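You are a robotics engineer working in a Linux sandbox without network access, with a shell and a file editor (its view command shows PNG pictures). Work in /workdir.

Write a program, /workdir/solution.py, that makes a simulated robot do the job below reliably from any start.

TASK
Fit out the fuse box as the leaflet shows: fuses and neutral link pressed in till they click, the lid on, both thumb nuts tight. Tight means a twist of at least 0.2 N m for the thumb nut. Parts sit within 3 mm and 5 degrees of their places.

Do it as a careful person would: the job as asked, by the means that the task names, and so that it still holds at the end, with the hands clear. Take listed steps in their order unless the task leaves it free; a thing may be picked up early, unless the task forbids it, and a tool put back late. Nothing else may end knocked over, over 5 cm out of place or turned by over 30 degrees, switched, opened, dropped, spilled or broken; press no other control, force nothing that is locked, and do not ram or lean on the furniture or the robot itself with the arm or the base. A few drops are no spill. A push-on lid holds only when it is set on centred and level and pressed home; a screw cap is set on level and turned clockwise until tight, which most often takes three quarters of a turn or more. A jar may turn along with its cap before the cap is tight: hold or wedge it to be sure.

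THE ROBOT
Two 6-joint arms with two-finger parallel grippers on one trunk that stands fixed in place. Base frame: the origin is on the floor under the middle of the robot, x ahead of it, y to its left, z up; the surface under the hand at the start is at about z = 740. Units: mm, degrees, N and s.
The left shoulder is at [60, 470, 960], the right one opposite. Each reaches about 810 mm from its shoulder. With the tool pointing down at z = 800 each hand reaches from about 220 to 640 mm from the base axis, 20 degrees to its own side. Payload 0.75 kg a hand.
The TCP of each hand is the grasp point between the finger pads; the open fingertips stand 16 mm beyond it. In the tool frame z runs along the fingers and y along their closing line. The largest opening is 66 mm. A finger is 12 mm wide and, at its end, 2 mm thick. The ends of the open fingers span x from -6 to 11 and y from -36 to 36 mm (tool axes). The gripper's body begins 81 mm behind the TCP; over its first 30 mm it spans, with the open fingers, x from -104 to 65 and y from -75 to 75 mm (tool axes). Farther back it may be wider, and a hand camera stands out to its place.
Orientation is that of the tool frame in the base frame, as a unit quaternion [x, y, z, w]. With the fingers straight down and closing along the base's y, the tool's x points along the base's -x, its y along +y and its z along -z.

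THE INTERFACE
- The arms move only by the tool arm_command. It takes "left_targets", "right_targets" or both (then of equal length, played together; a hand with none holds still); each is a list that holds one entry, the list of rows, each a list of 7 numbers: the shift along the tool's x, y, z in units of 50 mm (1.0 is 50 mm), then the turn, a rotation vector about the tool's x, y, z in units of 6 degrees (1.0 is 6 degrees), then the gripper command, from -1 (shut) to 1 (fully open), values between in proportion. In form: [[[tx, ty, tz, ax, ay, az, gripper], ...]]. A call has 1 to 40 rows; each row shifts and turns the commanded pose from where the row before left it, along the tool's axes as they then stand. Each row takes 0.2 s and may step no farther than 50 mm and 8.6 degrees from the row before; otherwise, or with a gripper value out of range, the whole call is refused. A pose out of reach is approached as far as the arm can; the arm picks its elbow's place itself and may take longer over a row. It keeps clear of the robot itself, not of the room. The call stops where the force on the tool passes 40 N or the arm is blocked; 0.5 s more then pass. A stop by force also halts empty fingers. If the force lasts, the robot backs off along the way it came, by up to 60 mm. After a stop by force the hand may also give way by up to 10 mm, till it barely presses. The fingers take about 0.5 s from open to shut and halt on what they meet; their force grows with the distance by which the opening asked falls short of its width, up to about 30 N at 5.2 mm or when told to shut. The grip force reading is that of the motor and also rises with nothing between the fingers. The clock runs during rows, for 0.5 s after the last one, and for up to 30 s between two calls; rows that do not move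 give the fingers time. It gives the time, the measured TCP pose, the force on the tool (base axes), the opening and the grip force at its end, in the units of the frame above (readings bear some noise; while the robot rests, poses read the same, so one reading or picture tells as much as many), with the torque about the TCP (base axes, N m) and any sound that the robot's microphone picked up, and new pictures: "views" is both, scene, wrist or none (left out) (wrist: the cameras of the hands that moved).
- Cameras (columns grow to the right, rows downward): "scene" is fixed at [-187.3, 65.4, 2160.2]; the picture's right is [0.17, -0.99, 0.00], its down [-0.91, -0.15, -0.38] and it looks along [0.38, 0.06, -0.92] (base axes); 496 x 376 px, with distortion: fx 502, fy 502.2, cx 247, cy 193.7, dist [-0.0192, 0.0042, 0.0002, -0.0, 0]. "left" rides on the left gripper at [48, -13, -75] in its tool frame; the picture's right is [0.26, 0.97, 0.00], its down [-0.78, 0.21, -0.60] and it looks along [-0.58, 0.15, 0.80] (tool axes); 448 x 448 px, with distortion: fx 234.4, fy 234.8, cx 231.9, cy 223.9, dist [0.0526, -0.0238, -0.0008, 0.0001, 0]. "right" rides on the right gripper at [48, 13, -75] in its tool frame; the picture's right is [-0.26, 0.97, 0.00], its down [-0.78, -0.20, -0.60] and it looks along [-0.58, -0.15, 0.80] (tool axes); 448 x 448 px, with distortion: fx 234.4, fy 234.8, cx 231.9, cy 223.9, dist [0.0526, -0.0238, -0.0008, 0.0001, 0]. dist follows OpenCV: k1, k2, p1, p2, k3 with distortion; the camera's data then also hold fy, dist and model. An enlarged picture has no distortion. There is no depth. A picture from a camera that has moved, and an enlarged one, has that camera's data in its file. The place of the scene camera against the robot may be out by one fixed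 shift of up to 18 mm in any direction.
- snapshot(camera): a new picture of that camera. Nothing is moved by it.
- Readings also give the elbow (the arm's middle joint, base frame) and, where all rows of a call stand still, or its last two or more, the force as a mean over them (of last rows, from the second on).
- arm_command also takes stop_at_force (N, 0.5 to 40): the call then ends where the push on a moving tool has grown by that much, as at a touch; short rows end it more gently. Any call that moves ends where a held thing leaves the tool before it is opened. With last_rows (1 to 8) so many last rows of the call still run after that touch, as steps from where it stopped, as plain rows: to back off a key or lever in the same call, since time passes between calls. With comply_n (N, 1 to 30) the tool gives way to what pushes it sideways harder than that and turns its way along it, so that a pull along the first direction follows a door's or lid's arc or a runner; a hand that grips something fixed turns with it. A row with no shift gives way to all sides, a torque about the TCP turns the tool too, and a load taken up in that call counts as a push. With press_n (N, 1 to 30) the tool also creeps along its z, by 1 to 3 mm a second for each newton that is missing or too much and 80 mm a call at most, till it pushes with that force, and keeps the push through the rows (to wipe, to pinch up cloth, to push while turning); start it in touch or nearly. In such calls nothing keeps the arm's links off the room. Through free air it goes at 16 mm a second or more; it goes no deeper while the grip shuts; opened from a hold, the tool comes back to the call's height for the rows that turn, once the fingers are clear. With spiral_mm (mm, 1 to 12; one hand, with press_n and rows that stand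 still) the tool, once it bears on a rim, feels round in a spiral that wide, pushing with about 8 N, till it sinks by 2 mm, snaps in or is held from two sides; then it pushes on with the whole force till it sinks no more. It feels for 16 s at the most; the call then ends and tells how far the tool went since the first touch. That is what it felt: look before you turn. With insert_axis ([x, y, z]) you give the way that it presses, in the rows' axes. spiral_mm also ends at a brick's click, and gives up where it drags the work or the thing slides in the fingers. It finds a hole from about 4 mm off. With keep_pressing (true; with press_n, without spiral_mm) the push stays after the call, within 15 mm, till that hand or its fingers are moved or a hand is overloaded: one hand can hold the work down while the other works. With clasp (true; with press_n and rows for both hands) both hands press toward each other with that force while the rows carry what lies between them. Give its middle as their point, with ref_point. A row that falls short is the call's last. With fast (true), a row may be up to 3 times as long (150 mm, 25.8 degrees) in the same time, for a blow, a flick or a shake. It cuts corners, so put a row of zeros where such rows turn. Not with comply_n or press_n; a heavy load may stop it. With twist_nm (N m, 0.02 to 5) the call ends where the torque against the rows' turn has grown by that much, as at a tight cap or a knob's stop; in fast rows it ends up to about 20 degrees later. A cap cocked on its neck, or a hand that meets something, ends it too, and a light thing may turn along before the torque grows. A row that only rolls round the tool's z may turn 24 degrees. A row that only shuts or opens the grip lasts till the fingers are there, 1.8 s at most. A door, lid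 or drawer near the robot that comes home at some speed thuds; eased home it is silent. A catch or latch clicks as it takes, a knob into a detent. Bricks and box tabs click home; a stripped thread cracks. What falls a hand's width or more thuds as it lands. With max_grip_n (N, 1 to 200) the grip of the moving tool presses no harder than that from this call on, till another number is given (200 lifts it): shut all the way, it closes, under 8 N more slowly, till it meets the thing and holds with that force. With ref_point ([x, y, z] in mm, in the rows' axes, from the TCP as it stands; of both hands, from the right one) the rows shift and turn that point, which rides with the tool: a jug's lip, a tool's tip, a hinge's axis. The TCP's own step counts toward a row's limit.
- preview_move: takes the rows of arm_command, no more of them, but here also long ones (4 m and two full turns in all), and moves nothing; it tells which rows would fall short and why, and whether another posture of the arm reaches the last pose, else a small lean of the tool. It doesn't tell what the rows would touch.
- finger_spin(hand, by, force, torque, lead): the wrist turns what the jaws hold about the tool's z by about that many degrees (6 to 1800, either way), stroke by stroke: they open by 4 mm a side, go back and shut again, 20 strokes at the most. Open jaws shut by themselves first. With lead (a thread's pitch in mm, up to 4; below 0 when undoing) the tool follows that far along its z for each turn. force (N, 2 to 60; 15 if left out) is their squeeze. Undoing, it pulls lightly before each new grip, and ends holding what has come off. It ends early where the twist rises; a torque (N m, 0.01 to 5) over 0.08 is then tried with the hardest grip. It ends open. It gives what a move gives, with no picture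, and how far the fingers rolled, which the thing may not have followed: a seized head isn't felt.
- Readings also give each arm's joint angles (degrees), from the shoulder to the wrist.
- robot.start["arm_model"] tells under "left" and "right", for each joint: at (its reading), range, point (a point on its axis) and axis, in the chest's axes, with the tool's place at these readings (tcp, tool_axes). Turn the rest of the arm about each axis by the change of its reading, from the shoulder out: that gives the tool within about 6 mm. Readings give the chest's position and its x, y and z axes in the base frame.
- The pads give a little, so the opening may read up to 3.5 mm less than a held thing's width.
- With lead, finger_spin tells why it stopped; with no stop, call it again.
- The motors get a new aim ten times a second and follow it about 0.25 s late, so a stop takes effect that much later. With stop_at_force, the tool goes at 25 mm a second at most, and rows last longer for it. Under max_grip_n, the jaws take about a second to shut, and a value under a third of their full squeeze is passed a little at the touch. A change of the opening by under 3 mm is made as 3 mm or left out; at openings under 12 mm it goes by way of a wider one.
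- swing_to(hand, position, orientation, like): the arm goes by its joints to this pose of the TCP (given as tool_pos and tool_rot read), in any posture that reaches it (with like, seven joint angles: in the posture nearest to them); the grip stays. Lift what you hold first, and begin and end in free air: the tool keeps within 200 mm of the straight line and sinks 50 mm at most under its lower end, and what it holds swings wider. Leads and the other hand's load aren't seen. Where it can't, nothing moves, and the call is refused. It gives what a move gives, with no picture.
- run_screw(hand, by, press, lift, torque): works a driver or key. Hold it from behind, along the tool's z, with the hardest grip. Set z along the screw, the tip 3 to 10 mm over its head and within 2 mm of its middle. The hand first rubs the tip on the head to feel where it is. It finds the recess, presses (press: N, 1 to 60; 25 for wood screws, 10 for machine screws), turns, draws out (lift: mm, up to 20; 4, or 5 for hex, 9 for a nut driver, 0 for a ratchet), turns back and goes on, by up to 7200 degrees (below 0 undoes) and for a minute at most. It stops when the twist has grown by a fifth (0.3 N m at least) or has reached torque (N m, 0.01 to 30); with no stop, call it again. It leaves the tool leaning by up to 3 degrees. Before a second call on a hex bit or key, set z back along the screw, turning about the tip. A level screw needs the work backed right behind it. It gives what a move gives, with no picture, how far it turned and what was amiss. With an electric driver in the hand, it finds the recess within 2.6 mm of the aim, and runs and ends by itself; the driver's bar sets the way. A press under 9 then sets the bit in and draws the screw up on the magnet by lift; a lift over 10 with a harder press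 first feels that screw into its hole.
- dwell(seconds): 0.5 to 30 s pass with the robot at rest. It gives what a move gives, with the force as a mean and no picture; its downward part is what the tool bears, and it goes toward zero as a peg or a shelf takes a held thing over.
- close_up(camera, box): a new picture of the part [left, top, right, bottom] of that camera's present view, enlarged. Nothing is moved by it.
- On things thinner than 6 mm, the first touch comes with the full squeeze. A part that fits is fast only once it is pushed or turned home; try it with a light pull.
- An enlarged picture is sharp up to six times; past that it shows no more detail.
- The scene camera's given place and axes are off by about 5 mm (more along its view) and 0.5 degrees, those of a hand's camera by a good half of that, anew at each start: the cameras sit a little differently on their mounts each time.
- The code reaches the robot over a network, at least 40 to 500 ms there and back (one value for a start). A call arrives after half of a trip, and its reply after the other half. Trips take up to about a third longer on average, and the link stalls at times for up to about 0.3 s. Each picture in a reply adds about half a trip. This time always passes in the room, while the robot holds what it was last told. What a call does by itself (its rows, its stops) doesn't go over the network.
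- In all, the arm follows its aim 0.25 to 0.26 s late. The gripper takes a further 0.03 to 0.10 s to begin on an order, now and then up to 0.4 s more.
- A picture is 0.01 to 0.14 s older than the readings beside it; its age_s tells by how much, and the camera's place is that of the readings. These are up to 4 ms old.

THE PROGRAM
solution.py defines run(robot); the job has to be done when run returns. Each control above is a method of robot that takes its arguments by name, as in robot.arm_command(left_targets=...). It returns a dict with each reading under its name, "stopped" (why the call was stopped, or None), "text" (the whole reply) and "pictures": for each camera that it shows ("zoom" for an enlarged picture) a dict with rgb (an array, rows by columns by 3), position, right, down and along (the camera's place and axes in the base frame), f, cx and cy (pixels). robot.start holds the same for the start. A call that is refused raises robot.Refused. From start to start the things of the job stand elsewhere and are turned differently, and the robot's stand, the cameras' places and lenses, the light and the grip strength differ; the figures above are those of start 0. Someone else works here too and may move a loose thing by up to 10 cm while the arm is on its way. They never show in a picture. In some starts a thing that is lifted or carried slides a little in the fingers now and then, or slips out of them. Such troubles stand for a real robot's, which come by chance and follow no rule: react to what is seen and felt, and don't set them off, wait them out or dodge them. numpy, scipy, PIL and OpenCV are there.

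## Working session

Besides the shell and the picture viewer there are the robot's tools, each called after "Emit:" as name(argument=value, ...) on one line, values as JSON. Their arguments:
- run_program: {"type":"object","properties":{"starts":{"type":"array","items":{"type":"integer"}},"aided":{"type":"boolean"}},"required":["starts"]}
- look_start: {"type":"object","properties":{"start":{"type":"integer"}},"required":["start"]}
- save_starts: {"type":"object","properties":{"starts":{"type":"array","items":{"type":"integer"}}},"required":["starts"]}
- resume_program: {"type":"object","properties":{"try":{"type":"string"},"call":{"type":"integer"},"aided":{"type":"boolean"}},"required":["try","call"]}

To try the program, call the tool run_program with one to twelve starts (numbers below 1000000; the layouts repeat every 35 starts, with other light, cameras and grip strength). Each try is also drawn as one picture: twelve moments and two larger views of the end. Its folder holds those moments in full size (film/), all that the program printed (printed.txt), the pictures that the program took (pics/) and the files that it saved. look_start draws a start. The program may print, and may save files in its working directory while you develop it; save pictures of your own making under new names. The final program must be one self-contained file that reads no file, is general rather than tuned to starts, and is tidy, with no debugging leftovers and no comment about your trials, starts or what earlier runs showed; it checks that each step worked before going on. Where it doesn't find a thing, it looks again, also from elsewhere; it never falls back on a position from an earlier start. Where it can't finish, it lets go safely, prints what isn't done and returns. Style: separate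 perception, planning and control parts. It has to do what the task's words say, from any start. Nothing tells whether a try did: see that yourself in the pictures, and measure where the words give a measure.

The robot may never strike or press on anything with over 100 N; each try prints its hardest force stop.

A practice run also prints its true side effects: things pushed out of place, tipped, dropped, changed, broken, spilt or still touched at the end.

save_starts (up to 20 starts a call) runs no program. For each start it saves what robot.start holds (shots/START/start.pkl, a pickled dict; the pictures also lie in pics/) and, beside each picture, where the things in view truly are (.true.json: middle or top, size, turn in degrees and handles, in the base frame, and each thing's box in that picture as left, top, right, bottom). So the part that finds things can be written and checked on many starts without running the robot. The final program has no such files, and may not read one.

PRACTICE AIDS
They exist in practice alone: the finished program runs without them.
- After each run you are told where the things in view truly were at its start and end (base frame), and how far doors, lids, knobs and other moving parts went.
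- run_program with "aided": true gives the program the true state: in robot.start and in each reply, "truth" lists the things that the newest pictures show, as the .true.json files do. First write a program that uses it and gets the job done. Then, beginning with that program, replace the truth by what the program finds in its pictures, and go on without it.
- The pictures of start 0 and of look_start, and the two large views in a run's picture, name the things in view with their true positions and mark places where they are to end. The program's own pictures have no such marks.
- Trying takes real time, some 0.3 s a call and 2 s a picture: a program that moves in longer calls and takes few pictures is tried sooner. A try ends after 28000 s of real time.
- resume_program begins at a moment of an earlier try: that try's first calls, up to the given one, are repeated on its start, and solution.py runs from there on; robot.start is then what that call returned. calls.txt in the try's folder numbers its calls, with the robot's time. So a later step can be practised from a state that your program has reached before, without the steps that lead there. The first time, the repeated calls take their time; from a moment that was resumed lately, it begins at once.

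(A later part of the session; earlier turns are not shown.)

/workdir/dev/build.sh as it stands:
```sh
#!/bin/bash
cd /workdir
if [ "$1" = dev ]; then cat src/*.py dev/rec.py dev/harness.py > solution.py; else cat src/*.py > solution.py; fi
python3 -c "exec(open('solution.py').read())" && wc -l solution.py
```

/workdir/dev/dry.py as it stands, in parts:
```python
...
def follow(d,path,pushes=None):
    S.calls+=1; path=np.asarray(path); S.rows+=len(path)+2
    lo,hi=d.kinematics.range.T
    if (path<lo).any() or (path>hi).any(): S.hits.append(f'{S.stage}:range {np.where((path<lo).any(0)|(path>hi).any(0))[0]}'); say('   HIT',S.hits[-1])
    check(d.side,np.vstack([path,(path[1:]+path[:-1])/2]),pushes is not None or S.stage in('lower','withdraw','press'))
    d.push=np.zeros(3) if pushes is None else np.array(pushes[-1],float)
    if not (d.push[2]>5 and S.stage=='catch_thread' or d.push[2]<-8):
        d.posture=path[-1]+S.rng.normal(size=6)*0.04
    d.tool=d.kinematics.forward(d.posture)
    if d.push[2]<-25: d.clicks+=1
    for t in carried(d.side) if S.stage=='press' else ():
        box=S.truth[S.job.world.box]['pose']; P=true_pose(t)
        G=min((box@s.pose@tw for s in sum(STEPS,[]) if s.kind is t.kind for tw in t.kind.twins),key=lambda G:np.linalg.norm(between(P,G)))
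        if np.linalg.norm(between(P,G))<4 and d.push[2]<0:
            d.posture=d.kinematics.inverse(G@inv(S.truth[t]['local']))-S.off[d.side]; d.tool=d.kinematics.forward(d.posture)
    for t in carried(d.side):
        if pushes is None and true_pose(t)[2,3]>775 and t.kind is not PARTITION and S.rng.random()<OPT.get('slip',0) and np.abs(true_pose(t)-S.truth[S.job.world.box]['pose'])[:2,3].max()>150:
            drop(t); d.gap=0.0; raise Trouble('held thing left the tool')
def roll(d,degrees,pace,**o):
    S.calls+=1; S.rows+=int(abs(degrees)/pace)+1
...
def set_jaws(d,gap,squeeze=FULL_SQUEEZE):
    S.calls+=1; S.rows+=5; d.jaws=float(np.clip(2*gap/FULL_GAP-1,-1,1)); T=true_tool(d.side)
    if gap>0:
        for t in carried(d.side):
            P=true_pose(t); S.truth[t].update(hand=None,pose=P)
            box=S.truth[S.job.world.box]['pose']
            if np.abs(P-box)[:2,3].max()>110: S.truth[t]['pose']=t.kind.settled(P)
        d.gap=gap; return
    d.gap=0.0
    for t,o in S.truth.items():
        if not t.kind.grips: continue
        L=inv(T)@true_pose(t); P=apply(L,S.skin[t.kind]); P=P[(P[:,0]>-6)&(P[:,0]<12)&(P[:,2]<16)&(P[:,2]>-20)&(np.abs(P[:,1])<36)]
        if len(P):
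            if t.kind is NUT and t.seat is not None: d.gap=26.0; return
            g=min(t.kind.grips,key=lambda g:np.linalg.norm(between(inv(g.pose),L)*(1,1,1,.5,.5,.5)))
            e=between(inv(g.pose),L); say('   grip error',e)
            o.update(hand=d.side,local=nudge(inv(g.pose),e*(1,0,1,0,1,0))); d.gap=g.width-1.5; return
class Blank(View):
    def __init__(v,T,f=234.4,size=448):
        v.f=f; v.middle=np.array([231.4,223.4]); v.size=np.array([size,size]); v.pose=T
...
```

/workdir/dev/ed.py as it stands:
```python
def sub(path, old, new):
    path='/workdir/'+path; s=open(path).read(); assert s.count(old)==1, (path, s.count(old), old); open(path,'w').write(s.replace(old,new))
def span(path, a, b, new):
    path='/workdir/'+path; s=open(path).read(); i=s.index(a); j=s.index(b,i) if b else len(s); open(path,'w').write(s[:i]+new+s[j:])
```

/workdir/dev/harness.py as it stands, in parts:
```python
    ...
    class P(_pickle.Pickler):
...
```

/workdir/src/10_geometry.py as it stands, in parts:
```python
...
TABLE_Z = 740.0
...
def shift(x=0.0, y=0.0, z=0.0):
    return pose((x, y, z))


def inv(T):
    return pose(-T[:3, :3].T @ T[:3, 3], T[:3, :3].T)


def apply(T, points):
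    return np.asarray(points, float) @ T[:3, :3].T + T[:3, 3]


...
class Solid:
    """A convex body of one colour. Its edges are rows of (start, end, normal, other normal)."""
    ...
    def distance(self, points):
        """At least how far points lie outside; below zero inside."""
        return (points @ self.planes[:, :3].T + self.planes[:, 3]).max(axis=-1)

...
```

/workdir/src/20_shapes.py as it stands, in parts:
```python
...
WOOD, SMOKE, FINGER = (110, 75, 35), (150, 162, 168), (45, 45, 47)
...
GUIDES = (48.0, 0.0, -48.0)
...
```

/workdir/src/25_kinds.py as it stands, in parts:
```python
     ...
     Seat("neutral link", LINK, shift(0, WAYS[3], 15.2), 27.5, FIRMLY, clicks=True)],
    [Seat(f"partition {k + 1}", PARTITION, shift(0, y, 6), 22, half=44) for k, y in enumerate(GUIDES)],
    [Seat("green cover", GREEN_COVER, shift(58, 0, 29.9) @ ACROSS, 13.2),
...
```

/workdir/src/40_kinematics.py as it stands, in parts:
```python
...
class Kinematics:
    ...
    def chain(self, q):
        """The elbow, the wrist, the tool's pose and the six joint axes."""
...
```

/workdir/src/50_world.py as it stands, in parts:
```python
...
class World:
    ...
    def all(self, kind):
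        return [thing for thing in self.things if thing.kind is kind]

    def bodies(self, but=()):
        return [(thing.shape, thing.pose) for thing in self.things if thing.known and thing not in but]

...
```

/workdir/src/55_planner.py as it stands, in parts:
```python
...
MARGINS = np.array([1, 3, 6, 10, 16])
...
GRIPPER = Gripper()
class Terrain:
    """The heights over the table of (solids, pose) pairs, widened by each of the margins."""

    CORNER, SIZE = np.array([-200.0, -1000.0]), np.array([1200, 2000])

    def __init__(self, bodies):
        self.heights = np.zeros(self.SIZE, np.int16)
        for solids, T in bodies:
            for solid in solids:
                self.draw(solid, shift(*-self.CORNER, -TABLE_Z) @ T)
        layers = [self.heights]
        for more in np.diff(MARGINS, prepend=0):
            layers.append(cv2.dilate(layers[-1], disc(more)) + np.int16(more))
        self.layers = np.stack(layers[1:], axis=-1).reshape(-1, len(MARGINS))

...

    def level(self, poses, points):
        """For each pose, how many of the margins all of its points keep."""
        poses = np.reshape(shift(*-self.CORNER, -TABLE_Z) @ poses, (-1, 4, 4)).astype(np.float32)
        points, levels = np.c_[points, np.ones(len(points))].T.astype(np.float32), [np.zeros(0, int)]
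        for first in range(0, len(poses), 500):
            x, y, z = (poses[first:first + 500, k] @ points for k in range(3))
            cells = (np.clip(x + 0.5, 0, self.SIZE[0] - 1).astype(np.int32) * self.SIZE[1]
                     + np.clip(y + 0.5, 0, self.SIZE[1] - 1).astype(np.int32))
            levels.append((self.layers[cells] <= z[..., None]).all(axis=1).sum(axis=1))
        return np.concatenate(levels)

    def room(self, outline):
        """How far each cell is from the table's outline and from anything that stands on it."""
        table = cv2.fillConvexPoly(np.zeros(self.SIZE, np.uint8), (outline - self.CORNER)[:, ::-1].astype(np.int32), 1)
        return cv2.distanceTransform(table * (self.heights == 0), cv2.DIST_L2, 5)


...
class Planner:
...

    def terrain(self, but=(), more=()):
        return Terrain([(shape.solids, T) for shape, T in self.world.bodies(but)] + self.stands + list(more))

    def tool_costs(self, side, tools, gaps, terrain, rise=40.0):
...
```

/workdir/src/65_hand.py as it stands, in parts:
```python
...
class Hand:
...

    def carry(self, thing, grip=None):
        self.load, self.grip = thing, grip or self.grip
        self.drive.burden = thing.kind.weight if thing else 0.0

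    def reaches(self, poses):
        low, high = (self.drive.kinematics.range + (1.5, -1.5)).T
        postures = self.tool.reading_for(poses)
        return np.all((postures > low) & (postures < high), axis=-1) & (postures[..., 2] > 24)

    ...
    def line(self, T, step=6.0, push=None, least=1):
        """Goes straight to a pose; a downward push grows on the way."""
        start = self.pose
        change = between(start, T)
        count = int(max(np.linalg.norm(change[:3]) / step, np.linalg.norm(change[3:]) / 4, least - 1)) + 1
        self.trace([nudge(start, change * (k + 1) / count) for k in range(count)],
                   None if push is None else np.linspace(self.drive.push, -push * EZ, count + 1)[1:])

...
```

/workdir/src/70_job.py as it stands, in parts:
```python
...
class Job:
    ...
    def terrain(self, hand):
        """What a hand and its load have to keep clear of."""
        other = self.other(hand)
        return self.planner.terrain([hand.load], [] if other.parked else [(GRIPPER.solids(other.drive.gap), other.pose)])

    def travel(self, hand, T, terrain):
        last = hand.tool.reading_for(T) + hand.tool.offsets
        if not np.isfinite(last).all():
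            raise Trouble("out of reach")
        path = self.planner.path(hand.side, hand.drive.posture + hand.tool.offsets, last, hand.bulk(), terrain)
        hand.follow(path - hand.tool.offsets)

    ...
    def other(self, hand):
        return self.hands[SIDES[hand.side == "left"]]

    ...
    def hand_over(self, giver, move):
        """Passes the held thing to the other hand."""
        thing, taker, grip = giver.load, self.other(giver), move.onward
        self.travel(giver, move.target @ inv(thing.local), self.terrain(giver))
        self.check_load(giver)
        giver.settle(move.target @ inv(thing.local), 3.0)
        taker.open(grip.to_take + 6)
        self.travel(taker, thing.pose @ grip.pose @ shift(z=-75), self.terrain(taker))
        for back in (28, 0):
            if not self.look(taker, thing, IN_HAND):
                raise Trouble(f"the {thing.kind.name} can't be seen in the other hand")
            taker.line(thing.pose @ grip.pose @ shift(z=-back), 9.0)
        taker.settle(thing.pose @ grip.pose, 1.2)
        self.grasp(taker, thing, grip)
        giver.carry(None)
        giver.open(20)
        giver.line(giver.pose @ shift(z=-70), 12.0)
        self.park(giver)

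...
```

```bash
cd /workdir/dev; python3 - <<'EOF'
from ed import *
sub('dev/dry.py',"(np.abs(P[:,1])<36)]","(np.abs(P[:,1])<opening/2+2)]")
sub('dev/dry.py',"    d.gap=0.0\n    for t,o","    opening,d.gap=d.gap,0.0\n    for t,o")
sub('src/55_planner.py','''    """The heights over the table of (solids, pose) pairs, widened by each of the margins."""
''','''    """The heights over the table of (solids, pose) pairs, widened by each of the margins, and such pairs
    aloft, which may also be passed beneath."""
''')
sub('src/55_planner.py','''    def __init__(self, bodies):
        self.heights = np.zeros(self.SIZE, np.int16)
''','''    def __init__(self, bodies, aloft=()):
        self.heights, self.aloft = np.zeros(self.SIZE, np.int16), aloft
''')
span('src/55_planner.py','    def level(self, poses, points):','    def room(self, outline):','''    def level(self, poses, points):
        """For each pose, how many of the margins all of its points keep."""
        poses = np.reshape(poses, (-1, 4, 4))
        mapped = (shift(*-self.CORNER, -TABLE_Z) @ poses).astype(np.float32)
        columns, levels = np.c_[points, np.ones(len(points))].T.astype(np.float32), np.zeros(len(poses), int)
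        for first in range(0, len(poses), 500):
            x, y, z = (mapped[first:first + 500, k] @ columns for k in range(3))
            cells = (np.clip(x + 0.5, 0, self.SIZE[0] - 1).astype(np.int32) * self.SIZE[1]
                     + np.clip(y + 0.5, 0, self.SIZE[1] - 1).astype(np.int32))
            levels[first:first + 500] = (self.layers[cells] <= z[..., None]).all(axis=1).sum(axis=1)
        for (solids, T), k in itertools.product(self.aloft, np.flatnonzero(levels)):
            local = apply(inv(T) @ poses[k], points)
            levels[k] = min(levels[k], np.sum(min(solid.distance(local).min() for solid in solids) > 2 * MARGINS))
        return levels

''')
sub('src/55_planner.py','''    def terrain(self, but=(), more=()):
        return Terrain([(shape.solids, T) for shape, T in self.world.bodies(but)] + self.stands + list(more))
''','''    def terrain(self, but=(), more=(), aloft=()):
        return Terrain([(shape.solids, T) for shape, T in self.world.bodies(but)] + self.stands + list(more), aloft)
''')
sub('src/70_job.py','''        other = self.other(hand)
        return self.planner.terrain([hand.load], [] if other.parked else [(GRIPPER.solids(other.drive.gap), other.pose)])
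''','''        other = self.other(hand)
        return self.planner.terrain([hand.load, other.load], aloft=[] if other.parked else other.solids())
''')
sub('src/65_hand.py','''    def carry(self, thing, grip=None):''','''    def solids(self):
        """The gripper, the forearm and the load as (solids, pose) pairs."""
        elbow, wrist = self.drive.kinematics.chain(self.drive.posture)[:2]
        forearm = Solid([end + corner for end in (elbow, wrist) for corner in itertools.product((-32, 32), repeat=3)], FINGER)
        load = [(self.load.shape.solids, self.load.pose)] if self.load else []
        return [(GRIPPER.solids(self.drive.gap), self.pose), ([forearm], np.eye(4)), *load]

    def carry(self, thing, grip=None):''')
sub('src/70_job.py','''        self.travel(taker, thing.pose @ grip.pose @ shift(z=-75), self.terrain(taker))
        for back in (28, 0):''','''        poses = np.array([thing.pose @ grip.pose @ shift(z=-back) for back in (150, 120, 90)])
        self.travel(taker, poses[taker.reaches(poses).argmax()], self.terrain(taker))
        taker.line(thing.pose @ grip.pose @ shift(z=-75), 16.0)
        for back in (28, 0):''')
EOF
cat ed.py; export OMP_NUM_THREADS=1 OPENBLAS_NUM_THREADS=1; (python3 dry.py 8 10 13 17 19 > ../tmp/dryA.txt 2>&1 &) ; timeout 570 python3 dry.py 12 16 1 2 5 > ../tmp/dryB.txt 2>&1; sleep 15; cat ../tmp/dryA.txt ../tmp/dryB.txt | cut -c1-320
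```

```text
def sub(path, old, new):
    path='/workdir/'+path; s=open(path).read(); assert s.count(old)==1, (path, s.count(old), old); open(path,'w').write(s.replace(old,new))
def span(path, a, b, new):
    path='/workdir/'+path; s=open(path).read(); i=s.index(a); j=s.index(b,i) if b else len(s); open(path,'w').write(s[:i]+new+s[j:])
8 box [423. 150.] 59s calls 596 pics 166 rows 4632 {'survey': 1, 'take': 23, 'hand_over': 3} done 15 
   notes [] 
   hits []
10 box [423. 200.] 41s calls 537 pics 154 rows 4090 {'survey': 1, 'take': 20, 'hand_over': 2} done 15 
   notes [] 
   hits []
13 box [473. 200.] 51s calls 582 pics 163 rows 4426 {'survey': 1, 'take': 23, 'hand_over': 2} done 15 
   notes [] 
   hits []
17 box [423. 150.] 50s calls 609 pics 169 rows 4691 {'survey': 1, 'take': 24, 'hand_over': 3} done 15 
   notes [] 
   hits []
19 box [473. 250.] 47s calls 564 pics 160 rows 4204 {'survey': 1, 'take': 22, 'hand_over': 2} done 15 
   notes [] 
   hits []
12 box [423. 100.] 53s calls 557 pics 157 rows 4302 {'survey': 1, 'take': 21, 'hand_over': 2} done 15 
   notes [] 
   hits []
16 box [423. 100.] 51s calls 587 pics 163 rows 4639 {'survey': 1, 'take': 23, 'hand_over': 2} done 15 
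   notes [] 
   hits []
1 box [423. 100.] 50s calls 583 pics 163 rows 4480 {'survey': 1, 'take': 23, 'hand_over': 2} done 15 
   notes [] 
   hits []
2 box [423. 200.] 48s calls 584 pics 163 rows 4612 {'survey': 1, 'take': 23, 'hand_over': 2} done 15 
   notes [] 
   hits []
5 box [473. 100.] 53s calls 596 pics 166 rows 4817 {'survey': 1, 'take': 23, 'hand_over': 3} done 15 
   notes [] 
   hits []
```

```bash
cd /workdir/dev; python3 - <<'EOF'
from ed import *
sub('src/25_kinds.py','for k, y in enumerate(GUIDES)],','for k, y in enumerate(sorted(GUIDES))],')
EOF
./build.sh dev
```

```text
2348 solution.py
```

Emit:
run_program(starts=[3,4,5,6], aided=true)

```text
start 3: the program ran to its end; ended at 1260 s after 578 calls; force stops 0; side effects: none; picture: runs/020_start3/film.png
truly, at the start (base frame, mm): wide grommet middle [558.0, 153.0, 753.0], turned 112.0 degrees; narrow grommet middle [429.0, 426.0, 753.0], turned -120.0 degrees; narrow grommet middle [268.0, 274.0, 753.0], turned -110.0 degrees; partition middle [513.0, 58.0, 779.0], turned -90.0 degrees; partition middle [513.0, 13.0, 779.0], turned -90.0 degrees; partition middle [513.0, -29.0, 779.0], turned -90.0 degrees; terminal cover middle [429.0, -40.0, 752.0], turned -82.0 degrees; terminal cover middle [321.0, 489.0, 752.0], turned 85.0 degrees; box lid middle [545.0, 621.0, 778.0], turned 99.0 degrees; blade fuse middle [315.0, 71.0, 754.0], turned -86.0 degrees; blade fuse middle [632.0, -60.0, 754.0], turned -70.0 degrees; blade fuse middle [325.0, -70.0, 754.0], turned -109.0 degrees; neutral link middle [524.0, -113.0, 751.0], turned -139.0 degrees; thumb nut middle [517.0, -202.0, 750.0], turned -177.0 degrees; thumb nut middle [461.0, -218.0, 750.0], turned -139.0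 degrees; leaflet middle [702.0, 251.0, 873.0], turned -89.0 degrees
truly, at the end (base frame, mm): wide grommet middle [330.0, 250.0, 763.0], turned 90.0 degrees; narrow grommet middle [516.0, 280.0, 763.0], turned -90.0 degrees; narrow grommet middle [516.0, 215.0, 763.0], turned 90.0 degrees; partition middle [423.0, 203.0, 779.0], turned 90.0 degrees; partition middle [423.0, 251.0, 779.0], turned 90.0 degrees; partition middle [424.0, 298.0, 779.0], turned -90.0 degrees; terminal cover middle [429.0, -40.0, 752.0], turned -82.0 degrees; terminal cover middle [321.0, 489.0, 752.0], turned 85.0 degrees; box lid middle [545.0, 621.0, 778.0], turned 99.0 degrees; blade fuse middle [423.0, 274.0, 780.0], turned 90.0 degrees; blade fuse middle [423.0, 226.0, 780.0], turned 90.0 degrees; blade fuse middle [423.0, 322.0, 780.0], turned -90.0 degrees; neutral link middle [423.0, 178.0, 780.0], turned 90.0 degrees; thumb nut middle [517.0, -202.0, 750.0], turned -177.0 degrees; thumb nut middle [461.0, -218.0, 750.0], turned -139.0 degrees
far left grommet held 26 [ 0.8  0.3  0.3  0.3 -0.1 -0. ] 0
far left grommet True [ 0.3  0.1  0.4  0.2 -0.3 -0.2]
far right grommet held 26 [-0.4  0.1 -0.8 -0.4 -0.2 -0.1] 0
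far right grommet True [-0.1  0.1 -0.6  0.1  0.1 -0.2]
near grommet held 26 [-0.4  0.3 -0.5 -0.1 -0.1  0.2] 0
near grommet True [-0.1  0.6 -0.5  0.4 -0.5 -0.1]
fuse L1 held 26 [-0.2  0.2  0.5  0.3 -0.3 -0. ] 1
fuse L1 True [ 0.3  0.4  0.4  0.8 -0.9 -0.2]
fuse L2 held 26 [ 0.4 -0.3  0.3 -0.5 -0.   0. ] 1
fuse L2 True [ 0.2 -0.2  0.2 -0.4  0.4 -0. ]
fuse L3: something is in the way of the fingers at the fuse
fuse L3: something is in the way of the fingers at the fuse
fuse L3: something is in the way of the fingers at the fuse
fuse L3: something is in the way of the fingers at the fuse
fuse L3: something is in the way of the fingers at the fuse
fuse L3 held 26 [ 0.1  0.   0.4 -0.1  0.2  0.3] 1
fuse L3 True [0.2 0.1 0.3 0.  0.5 0.3]
neutral link held 26 [ 1.2 -0.  -0.4 -0.2 -0.8 -0.2] 1
neutral link True [ 1.1  0.2 -0.6 -0.  -1.2 -0.3]
partition 1 held 12 [ 0.7  0.4 -1.8  0.   0.2 -0.2] 0
partition 1 True [ 0.7  0.  -1.7  1.2  0.3 -0. ]
partition 2 held 12 [-0.7  0.7 -1.2  0.2  0.5 -0.1] 0
partition 2 True [-0.4 -0.4 -1.6  0.   1.   0.1]
partition 3 held 12 [ 1.  -0.3 -2.   0.3 -0.6  0. ] 0
partition 3 held 24 [ 1.1 -0.5 -2.1  0.2 -0.8  0. ] 0
partition 3 held 31 [ 0.7 -0.5 -2.9  0.2 -0.7  0.1] 0
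partition 3 True [ 0.1 -0.4 -3.4 -0.1 -0.4  0.1]
partition 3: the partition doesn't sit in its place
partition 3: no way to bring a partition to its seat
partition 3: no way to bring a partition to its seat
partition 3: no way to bring a partition to its seat
partition 3: no way to bring a partition to its seat
partition 3: no way to bring a partition to its seat
Not done: partition 3, green cover, yellow cover, lid, far thumb nut, near thumb nut
calls 578 real 1643 s cpu 153 s

start 4: the program ran to its end; ended at 1447 s after 709 calls; force stops 1, the hardest at 59 N; side effects: none; picture: runs/020_start4/film.png
truly, at the start (base frame, mm): wide grommet middle [563.0, 115.0, 753.0], turned 59.0 degrees; narrow grommet middle [278.0, 324.0, 753.0], turned -86.0 degrees; narrow grommet middle [423.0, -16.0, 753.0], turned 113.0 degrees; partition middle [513.0, 8.0, 779.0], turned -90.0 degrees; partition middle [513.0, -37.0, 779.0], turned -90.0 degrees; partition middle [513.0, -79.0, 779.0], turned -90.0 degrees; terminal cover middle [360.0, -289.0, 752.0], turned -71.0 degrees; terminal cover middle [265.0, 527.0, 752.0], turned 95.0 degrees; box lid middle [442.0, 550.0, 778.0], turned 176.0 degrees; blade fuse middle [318.0, -44.0, 754.0], turned 52.0 degrees; blade fuse middle [243.0, -272.0, 754.0], turned -39.0 degrees; blade fuse middle [546.0, -254.0, 754.0], turned 113.0 degrees; neutral link middle [446.0, -194.0, 751.0], turned -2.0 degrees; thumb nut middle [288.0, 75.0, 750.0], turned -11.0 degrees; thumb nut middle [591.0, -77.0, 750.0], turned 74.0 degrees
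truly, at the end (base frame, mm): wide grommet middle [330.0, 200.0, 763.0], turned 90.0 degrees; narrow grommet middle [517.0, 230.0, 763.0], turned 90.0 degrees; narrow grommet middle [516.0, 166.0, 763.0], turned 90.0 degrees; partition middle [423.0, 152.0, 779.0], turned -90.0 degrees; partition middle [423.0, 200.0, 779.0], turned -90.0 degrees; partition middle [424.0, 248.0, 779.0], turned -90.0 degrees; terminal cover middle [365.0, 199.0, 782.0], turned -90.0 degrees; terminal cover middle [481.0, 200.0, 782.0], turned 90.0 degrees; box lid middle [423.0, 200.0, 814.0], turned -90.0 degrees; blade fuse middle [423.0, 224.0, 780.0], turned 90.0 degrees; blade fuse middle [423.0, 176.0, 780.0], turned 90.0 degrees; blade fuse middle [423.0, 272.0, 780.0], turned -90.0 degrees; neutral link middle [423.0, 128.0, 780.0], turned 90.0 degrees; thumb nut middle [503.0, 290.0, 840.0], turned 91.0 degrees; thumb nut middle [343.0, 110.0, 840.0], turned -63.0 degrees
far left grommet held 26 [ 0.3  0.3 -0.5  0.6 -0.4  0. ] 0
far left grommet True [ 0.2  0.5 -0.4  0.5 -0.3  0. ]
far right grommet held 26 [-0.3 -0.3 -0.6 -0.3 -0.1  0.4] 0
far right grommet True [-0.2 -0.3 -0.5  0.2  0.5  0.2]
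near grommet held 26 [-0.2  0.3 -0.7  0.2  0.  -0.1] 0
near grommet True [-0.2  0.6 -0.4  0.7  0.1  0.2]
fuse L1 held 26 [-0.3 -0.   0.1 -0.3 -0.1  0.1] 1
fuse L1 True [-0.2 -0.3  0.2 -0.7 -0.4  0.5]
fuse L2 held 26 [ 0.  -0.1  0.3 -0.   0.1  0.1] 1
fuse L2 True [0.1 0.  0.2 0.3 0.5 0.2]
fuse L3 held 26 [ 0.2  0.1  0.3 -0.1  0.1  0.1] 1
fuse L3 True [0.3 0.3 0.1 0.5 0.3 0.1]
neutral link held 26 [ 0.1 -0.4  1.   0.1 -0.3 -0.3] 1
neutral link True [ 0.3 -0.3  0.8 -0.3 -0.2 -0.1]
partition 1 held 12 [-0.3 -0.  -1.2  0.1  0.1 -0.1] 0
partition 1 True [-0.2 -0.3 -1.5 -0.1 -0.1  0.1]
partition 2 held 12 [-0.5 -0.1 -0.8 -0.1 -0.1 -0.3] 0
partition 2 True [-0.2 -0.1 -0.9  0.1  0.1  0.1]
partition 3 held 12 [ 0.8 -0.7 -1.9 -0.1 -0.4  0.1] 0
partition 3 held 24 [ 0.9 -0.8 -2.  -0.1 -0.6 -0. ] 0
partition 3 held 31 [ 0.8 -0.6 -2.9 -0.1 -0.5 -0.2] 0
partition 3 True [ 0.4 -0.6 -2.4 -0.1 -0.2 -0.1]
green cover held 12 [-0.2 -1.1  1.6 -0.5 -0.  -0.3] 0
green cover True [-0.5 -0.   1.1 -0.5 -0.6 -0.1]
yellow cover held 12 [-0.8 -0.   1.  -0.3 -0.   0.3] 0
yellow cover True [-1.  -0.   1.  -0.9 -0.3  0.4]
lid held 12 [-0.2 -0.6  0.2 -0.3  0.1  0.1] 0
lid True [-0.4 -0.5  0.1 -0.3  0.6  0.2]
far thumb nut: the left arm was held up
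far thumb nut True [-0.  -0.2 -0.4 -0.2 -0.5 -0. ]
near thumb nut True [ 0.  -0.3 -0.4 -0.3 -0.3  0. ]
The fuse box is fitted out.
calls 709 real 2073 s cpu 163 s

start 5: the program ran to its end; ended at 239 s after 128 calls; force stops 0; side effects: none; picture: runs/020_start5/film.png
truly, at the start (base frame, mm): wide grommet middle [465.0, -128.0, 753.0], turned -160.0 degrees; narrow grommet middle [414.0, 266.0, 753.0], turned 162.0 degrees; narrow grommet middle [429.0, -76.0, 753.0], turned -163.0 degrees; partition middle [563.0, -91.0, 779.0], turned -90.0 degrees; partition middle [563.0, -136.0, 779.0], turned -90.0 degrees; partition middle [563.0, -179.0, 779.0], turned -90.0 degrees; terminal cover middle [433.0, -268.0, 752.0], turned 107.0 degrees; terminal cover middle [330.0, 326.0, 752.0], turned -171.0 degrees; box lid middle [551.0, 490.0, 778.0], turned 161.0 degrees; blade fuse middle [336.0, -411.0, 754.0], turned -47.0 degrees; blade fuse middle [326.0, -197.0, 754.0], turned -121.0 degrees; blade fuse middle [315.0, -64.0, 754.0], turned 69.0 degrees; neutral link middle [329.0, -298.0, 764.0], turned -122.0 degrees; thumb nut middle [695.0, -321.0, 750.0], turned 95.0 degrees; thumb nut middle [451.0, -404.0, 750.0], turned -42.0 degrees; leaflet middle [729.0, 100.0, 873.0], turned -87.0 degrees
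truly, at the end (base frame, mm): wide grommet middle [465.0, -128.0, 753.0], turned -160.0 degrees; narrow grommet middle [566.0, 130.0, 763.0], turned 90.0 degrees; narrow grommet middle [304.0, 72.0, 753.0], turned -120.0 degrees; partition middle [563.0, -91.0, 779.0], turned -90.0 degrees; partition middle [563.0, -136.0, 779.0], turned -90.0 degrees; partition middle [563.0, -179.0, 779.0], turned -90.0 degrees; terminal cover middle [433.0, -268.0, 752.0], turned 107.0 degrees; terminal cover middle [330.0, 326.0, 752.0], turned -171.0 degrees; box lid middle [551.0, 490.0, 778.0], turned 161.0 degrees; blade fuse middle [336.0, -411.0, 754.0], turned -47.0 degrees; blade fuse middle [326.0, -197.0, 754.0], turned -121.0 degrees; blade fuse middle [315.0, -64.0, 754.0], turned 69.0 degrees; neutral link middle [329.0, -298.0, 764.0], turned -122.0 degrees; thumb nut middle [695.0, -321.0, 750.0], turned 95.0 degrees; thumb nut middle [451.0, -404.0, 750.0], turned -42.0 degrees
far left grommet held 26 [ 0.1  0.3 -0.6 -0.5  0.1  0.1] 0
far left grommet True [ 0.1  0.4 -0.5  0.   0.1 -0. ]
far right grommet: no way to bring a narrow grommet to its seat
far right grommet: no way to bring a narrow grommet to its seat
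far right grommet: no way to bring a narrow grommet to its seat
far right grommet: no way to bring a narrow grommet to its seat
far right grommet: no way to bring a narrow grommet to its seat
far right grommet: no way to bring a narrow grommet to its seat
Not done: far right grommet, near grommet, fuse L1, fuse L2, fuse L3, neutral link, partition 1, partition 2, partition 3, green cover, yellow cover, lid, far thumb nut, near thumb nut
calls 128 real 311 s cpu 47 s

start 6: the program ran to its end; ended at 1447 s after 634 calls; force stops 0; side effects: none; picture: runs/020_start6/film.png
truly, at the start (base frame, mm): wide grommet middle [260.0, 237.0, 753.0], turned 10.0 degrees; narrow grommet middle [307.0, 320.0, 753.0], turned -143.0 degrees; narrow grommet middle [550.0, 244.0, 753.0], turned -105.0 degrees; partition middle [513.0, 58.0, 779.0], turned -90.0 degrees; partition middle [513.0, 13.0, 779.0], turned -90.0 degrees; partition middle [513.0, -29.0, 779.0], turned -90.0 degrees; terminal cover middle [293.0, 4.0, 752.0], turned -171.0 degrees; terminal cover middle [284.0, 549.0, 752.0], turned -80.0 degrees; box lid middle [462.0, 614.0, 778.0], turned 3.0 degrees; blade fuse middle [351.0, 106.0, 754.0], turned -115.0 degrees; blade fuse middle [505.0, 112.0, 754.0], turned -77.0 degrees; blade fuse middle [461.0, -233.0, 754.0], turned 11.0 degrees; neutral link middle [347.0, -136.0, 751.0], turned -35.0 degrees; thumb nut middle [447.0, -155.0, 750.0], turned 38.0 degrees; thumb nut middle [443.0, -74.0, 750.0], turned -3.0 degrees; leaflet middle [703.0, 170.0, 873.0], turned -83.0 degrees
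truly, at the end (base frame, mm): wide grommet middle [330.0, 250.0, 763.0], turned 90.0 degrees; narrow grommet middle [517.0, 215.0, 763.0], turned -90.0 degrees; narrow grommet middle [516.0, 280.0, 763.0], turned -90.0 degrees; partition middle [424.0, 203.0, 779.0], turned 90.0 degrees; partition middle [423.0, 297.0, 779.0], turned -90.0 degrees; terminal cover middle [365.0, 250.0, 782.0], turned -90.0 degrees; terminal cover middle [481.0, 250.0, 782.0], turned -90.0 degrees; box lid middle [422.0, 249.0, 814.0], turned -90.0 degrees; blade fuse middle [423.0, 274.0, 780.0], turned 90.0 degrees; blade fuse middle [423.0, 226.0, 780.0], turned -90.0 degrees; blade fuse middle [423.0, 322.0, 780.0], turned 90.0 degrees; neutral link middle [423.0, 178.0, 780.0], turned 90.0 degrees; thumb nut middle [503.0, 340.0, 840.0], turned 165.0 degrees; thumb nut middle [343.0, 160.0, 840.0], turned 93.0 degrees
far left grommet held 26 [ 0.7  0.5 -0.7 -0.4  0.2  0. ] 0
far left grommet True [ 0.6  0.4 -0.7 -0.5  0.2 -0. ]
far right grommet held 26 [ 0.3 -0.3 -0.8 -0.1  0.2  0. ] 0
far right grommet True [ 0.1 -0.5 -0.7 -0.3  0.1 -0.1]
near grommet held 26 [ 0.3  0.2 -0.9  0.1  0.  -0.4] 0
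near grommet True [ 0.3  0.3 -0.8  0.6  0.2 -0.4]
fuse L1: stopped in row 5 (right hand): the held thing left the tool; the commanded pose is now the measured one
fuse L1 held 26 [ 0.1 -0.3  0.5 -0.2  0.3 -0.3] 1
fuse L1 True [-0.1  0.   0.4  0.   0.6 -0.3]
fuse L2 held 26 [ 0.2 -0.3  0.3 -0.4  0.2  0.2] 1
fuse L2 True [ 0.2 -0.4  0.2 -0.3  0.4  0.6]
fuse L3 held 26 [-0.2  0.1  0.3  0.2 -0.2 -0.1] 1
fuse L3 True [-0.   0.4  0.3  0.5 -0.4 -0.2]
neutral link held 26 [0.2 0.1 0.  0.2 0.3 0. ] 1
neutral link True [ 0.2  0.2  0.3  0.3  0.1 -0.2]
partition 1 held 12 [-0.5  1.  -0.2 -0.1  0.3  0.4] 0
partition 1 True [-0.5  0.8  0.1  0.2  0.5  0.5]
partition 2 held 12 [ 0.7  0.2 -1.2  0.1  0.   0.1] 0
partition 2 True [ 0.4 -0.2 -1.3  1.1  0.1  0. ]
partition 3 held 12 [-1.   0.1 -1.3 -0.1  0.2 -0.3] 0
partition 3 True [-0.6 -0.3 -1.3  1.6  0.2  0. ]
green cover held 12 [ 0.3  0.7  0.6  0.1 -0.   0.1] 0
green cover True [0.5 0.6 0.9 0.3 0.3 0.3]
yellow cover held 12 [ 0.1  0.3  0.9 -0.2 -0.2 -0. ] 0
yellow cover True [ 0.1  0.6  0.9 -0.8  0.1 -0.2]
lid held 12 [-1.4 -0.4 -0.2  0.1  0.  -0. ] 0
lid True [-1.2 -0.3 -0.1  0.2  0.  -0. ]
far thumb nut True [ 0.  -0.2 -0.4 -0.1 -0.4  0. ]
near thumb nut True [-0.1 -0.1 -0.5 -0.6 -0.4 -0. ]
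The fuse box is fitted out.
calls 634 real 1960 s cpu 169 s
```

View /workdir/runs/020_start4/film.png

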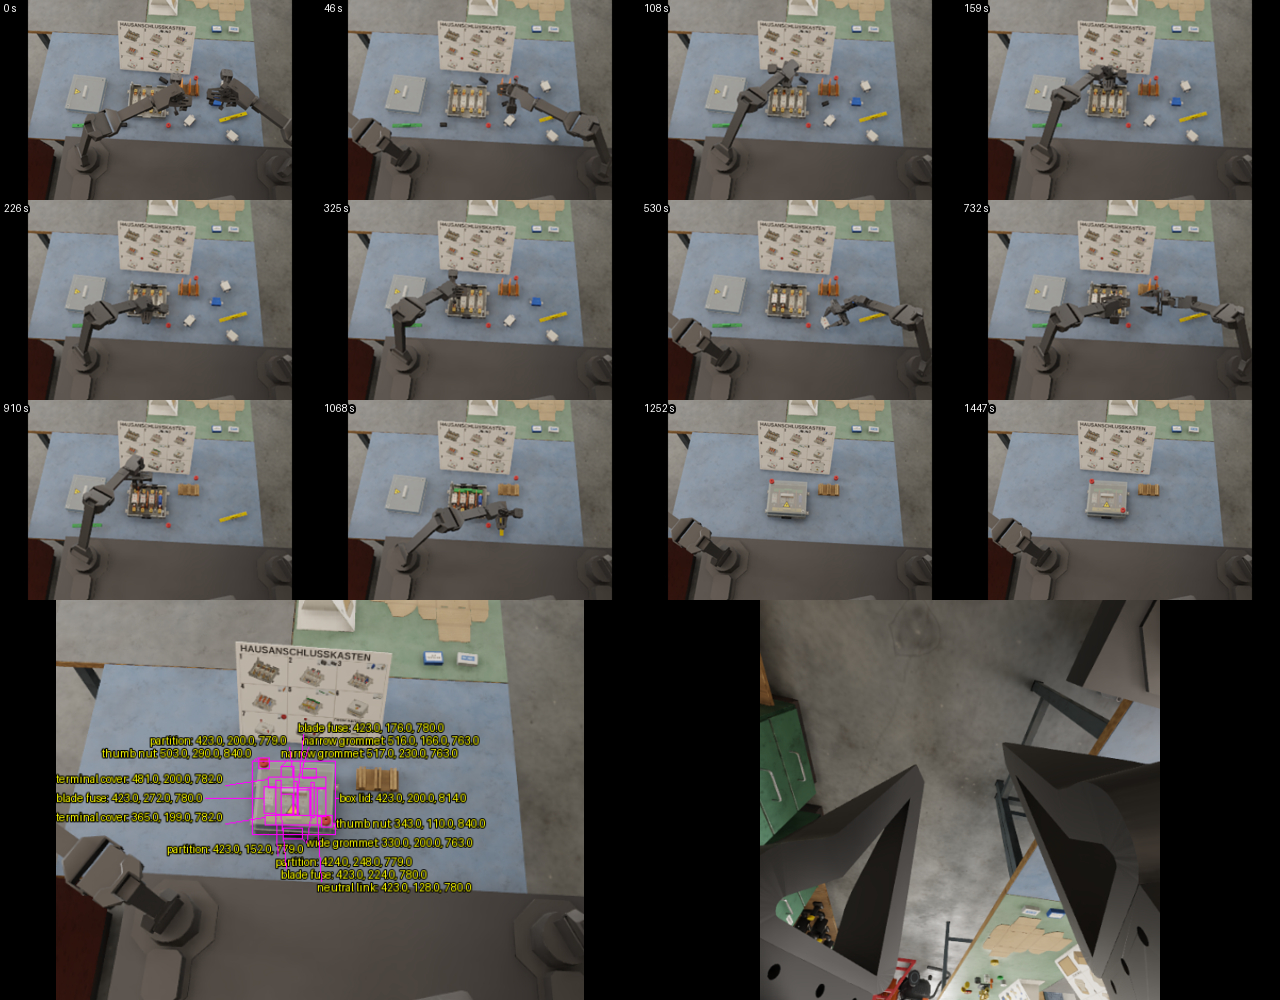

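```bash
cd /workdir/runs; grep -n -B14 -A12 TROUBLE 020_start4/dev.txt | cut -c1-200; grep -n "stopped\|stop" 020_start4/calls.txt | head
```

```text
875- 587  1734s    shut 26.2 11.1
876- 588  1741s     roll 320 True at [505.2 295.5 853. ] q6 -159.6 T 0.04 gap 26.2 [3.5, -0.8, 0.1] None None [([503.0, 290.0, 842.0], -97.0)]
877- 590  1746s     roll -320 True at [505.1 295.1 854. ] q6 159.4 T 0.04 gap 41.1 [-0.1, 0.7, -0.6] None None [([503.0, 290.0, 842.0], -97.0)]
878- 591  1749s    shut 25.7 11.1
879- 592  1755s     roll 320 True at [505.6 295.9 853.3] q6 -159.6 T 0.03 gap 25.7 [-0.4, 0.2, 0.5] None None [([503.0, 290.0, 842.0], -58.0)]
880- 594  1761s     roll -320 True at [505.6 294.9 853.8] q6 159.6 T 0.01 gap 40.6 [1.5, -0.8, 0.3] None None [([503.0, 290.0, 842.0], -59.0)]
881- 595  1763s    shut 24.8 10.8
882- 596  1769s     roll 320 True at [505.7 295.9 852.9] q6 -159.0 T 0.08 gap 24.8 [2.4, -0.1, 0.4] None None [([503.0, 290.0, 841.0], -18.0)]
883- 598  1772s     roll -320 True at [506.4 295.3 854. ] q6 159.3 T 0.03 gap 40.8 [2.2, -0.5, -1.5] None None [([503.0, 290.0, 841.0], -19.0)]
884- 599  1773s     l rows  1 at [503.3 296.  852.7] miss [-1.5  0.6  0.4  0.2  0.3  0.1] F [-3.4  1.7 -0.8] gap 40.8  
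885- 600  1774s     l rows  1 at [504.4 295.8 852.4] miss [-0.4  0.4  0.1  0.1  0.1  0.2] F [-4.   0.7 -0.5] gap 40.8  
886- 601  1776s    shut 24.5 10.8
887- 602  1781s     roll 319 False at [513.9 300.8 853.2] q6 -130.7 T -0.11 gap 22.3 [2.3, -0.8, -0.3] stopped in row 14 (left hand): the torque grew by the amount asked; the commanded pose is now the
888- 605  1788s     roll -291 False at [505.9 328.4 856.8] q6 -16.9 T 0.00 gap 40.6 [-4.6, 0.7, 0.7] stopped in row 7 (left hand): the force on the tool passed its limit at 59 N (the readings are from
889: 607  1792s TROUBLE the left arm was held up
890- 607  1792s   recover
891- 607  1792s   withdraw left
892- 609  1796s     l rows  4 at [513.3 326.4 885.6] miss [ 3.7 -0.4  1.5 -0.2 -0.4 -0.4] F [ 4.9 -1.  -0.4] gap 40.6  
893- 609  1796s   survey
894- 609  1796s   park left
895- 610  1801s     l rows 20 at [ 219.   761.1 1101.1] miss [-0.9  1.1  1.1  0.5 -0.1  0. ] F [-0.6 -1.  -2.3] gap 40.6  
896- 610  1801s   park right
897- 617  1806s       see  leaflet#0          sup 0.80 n 201 d [-1.1 -0.4  2.1  0.1 -0.1  0.2]
898- 617  1806s       see  rack#1             sup 0.75 n 900 d [-0.5  0.5  1.  -0.2 -0.  -0.4]
899- 617  1806s       see  thumb nut#8        sup 0.77 n 127 d [ 0.2 -0.  -0.9  0.1  0.   0.2]
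900- 617  1806s   tighten
901- 618  1812s     l rows 21 at [505.  295.1 880.5] miss [ 0.3 -0.3 -1.8 -0.1  0.  -0.2] F [-0.1 -0.8 -1.3] gap 40.6  
```

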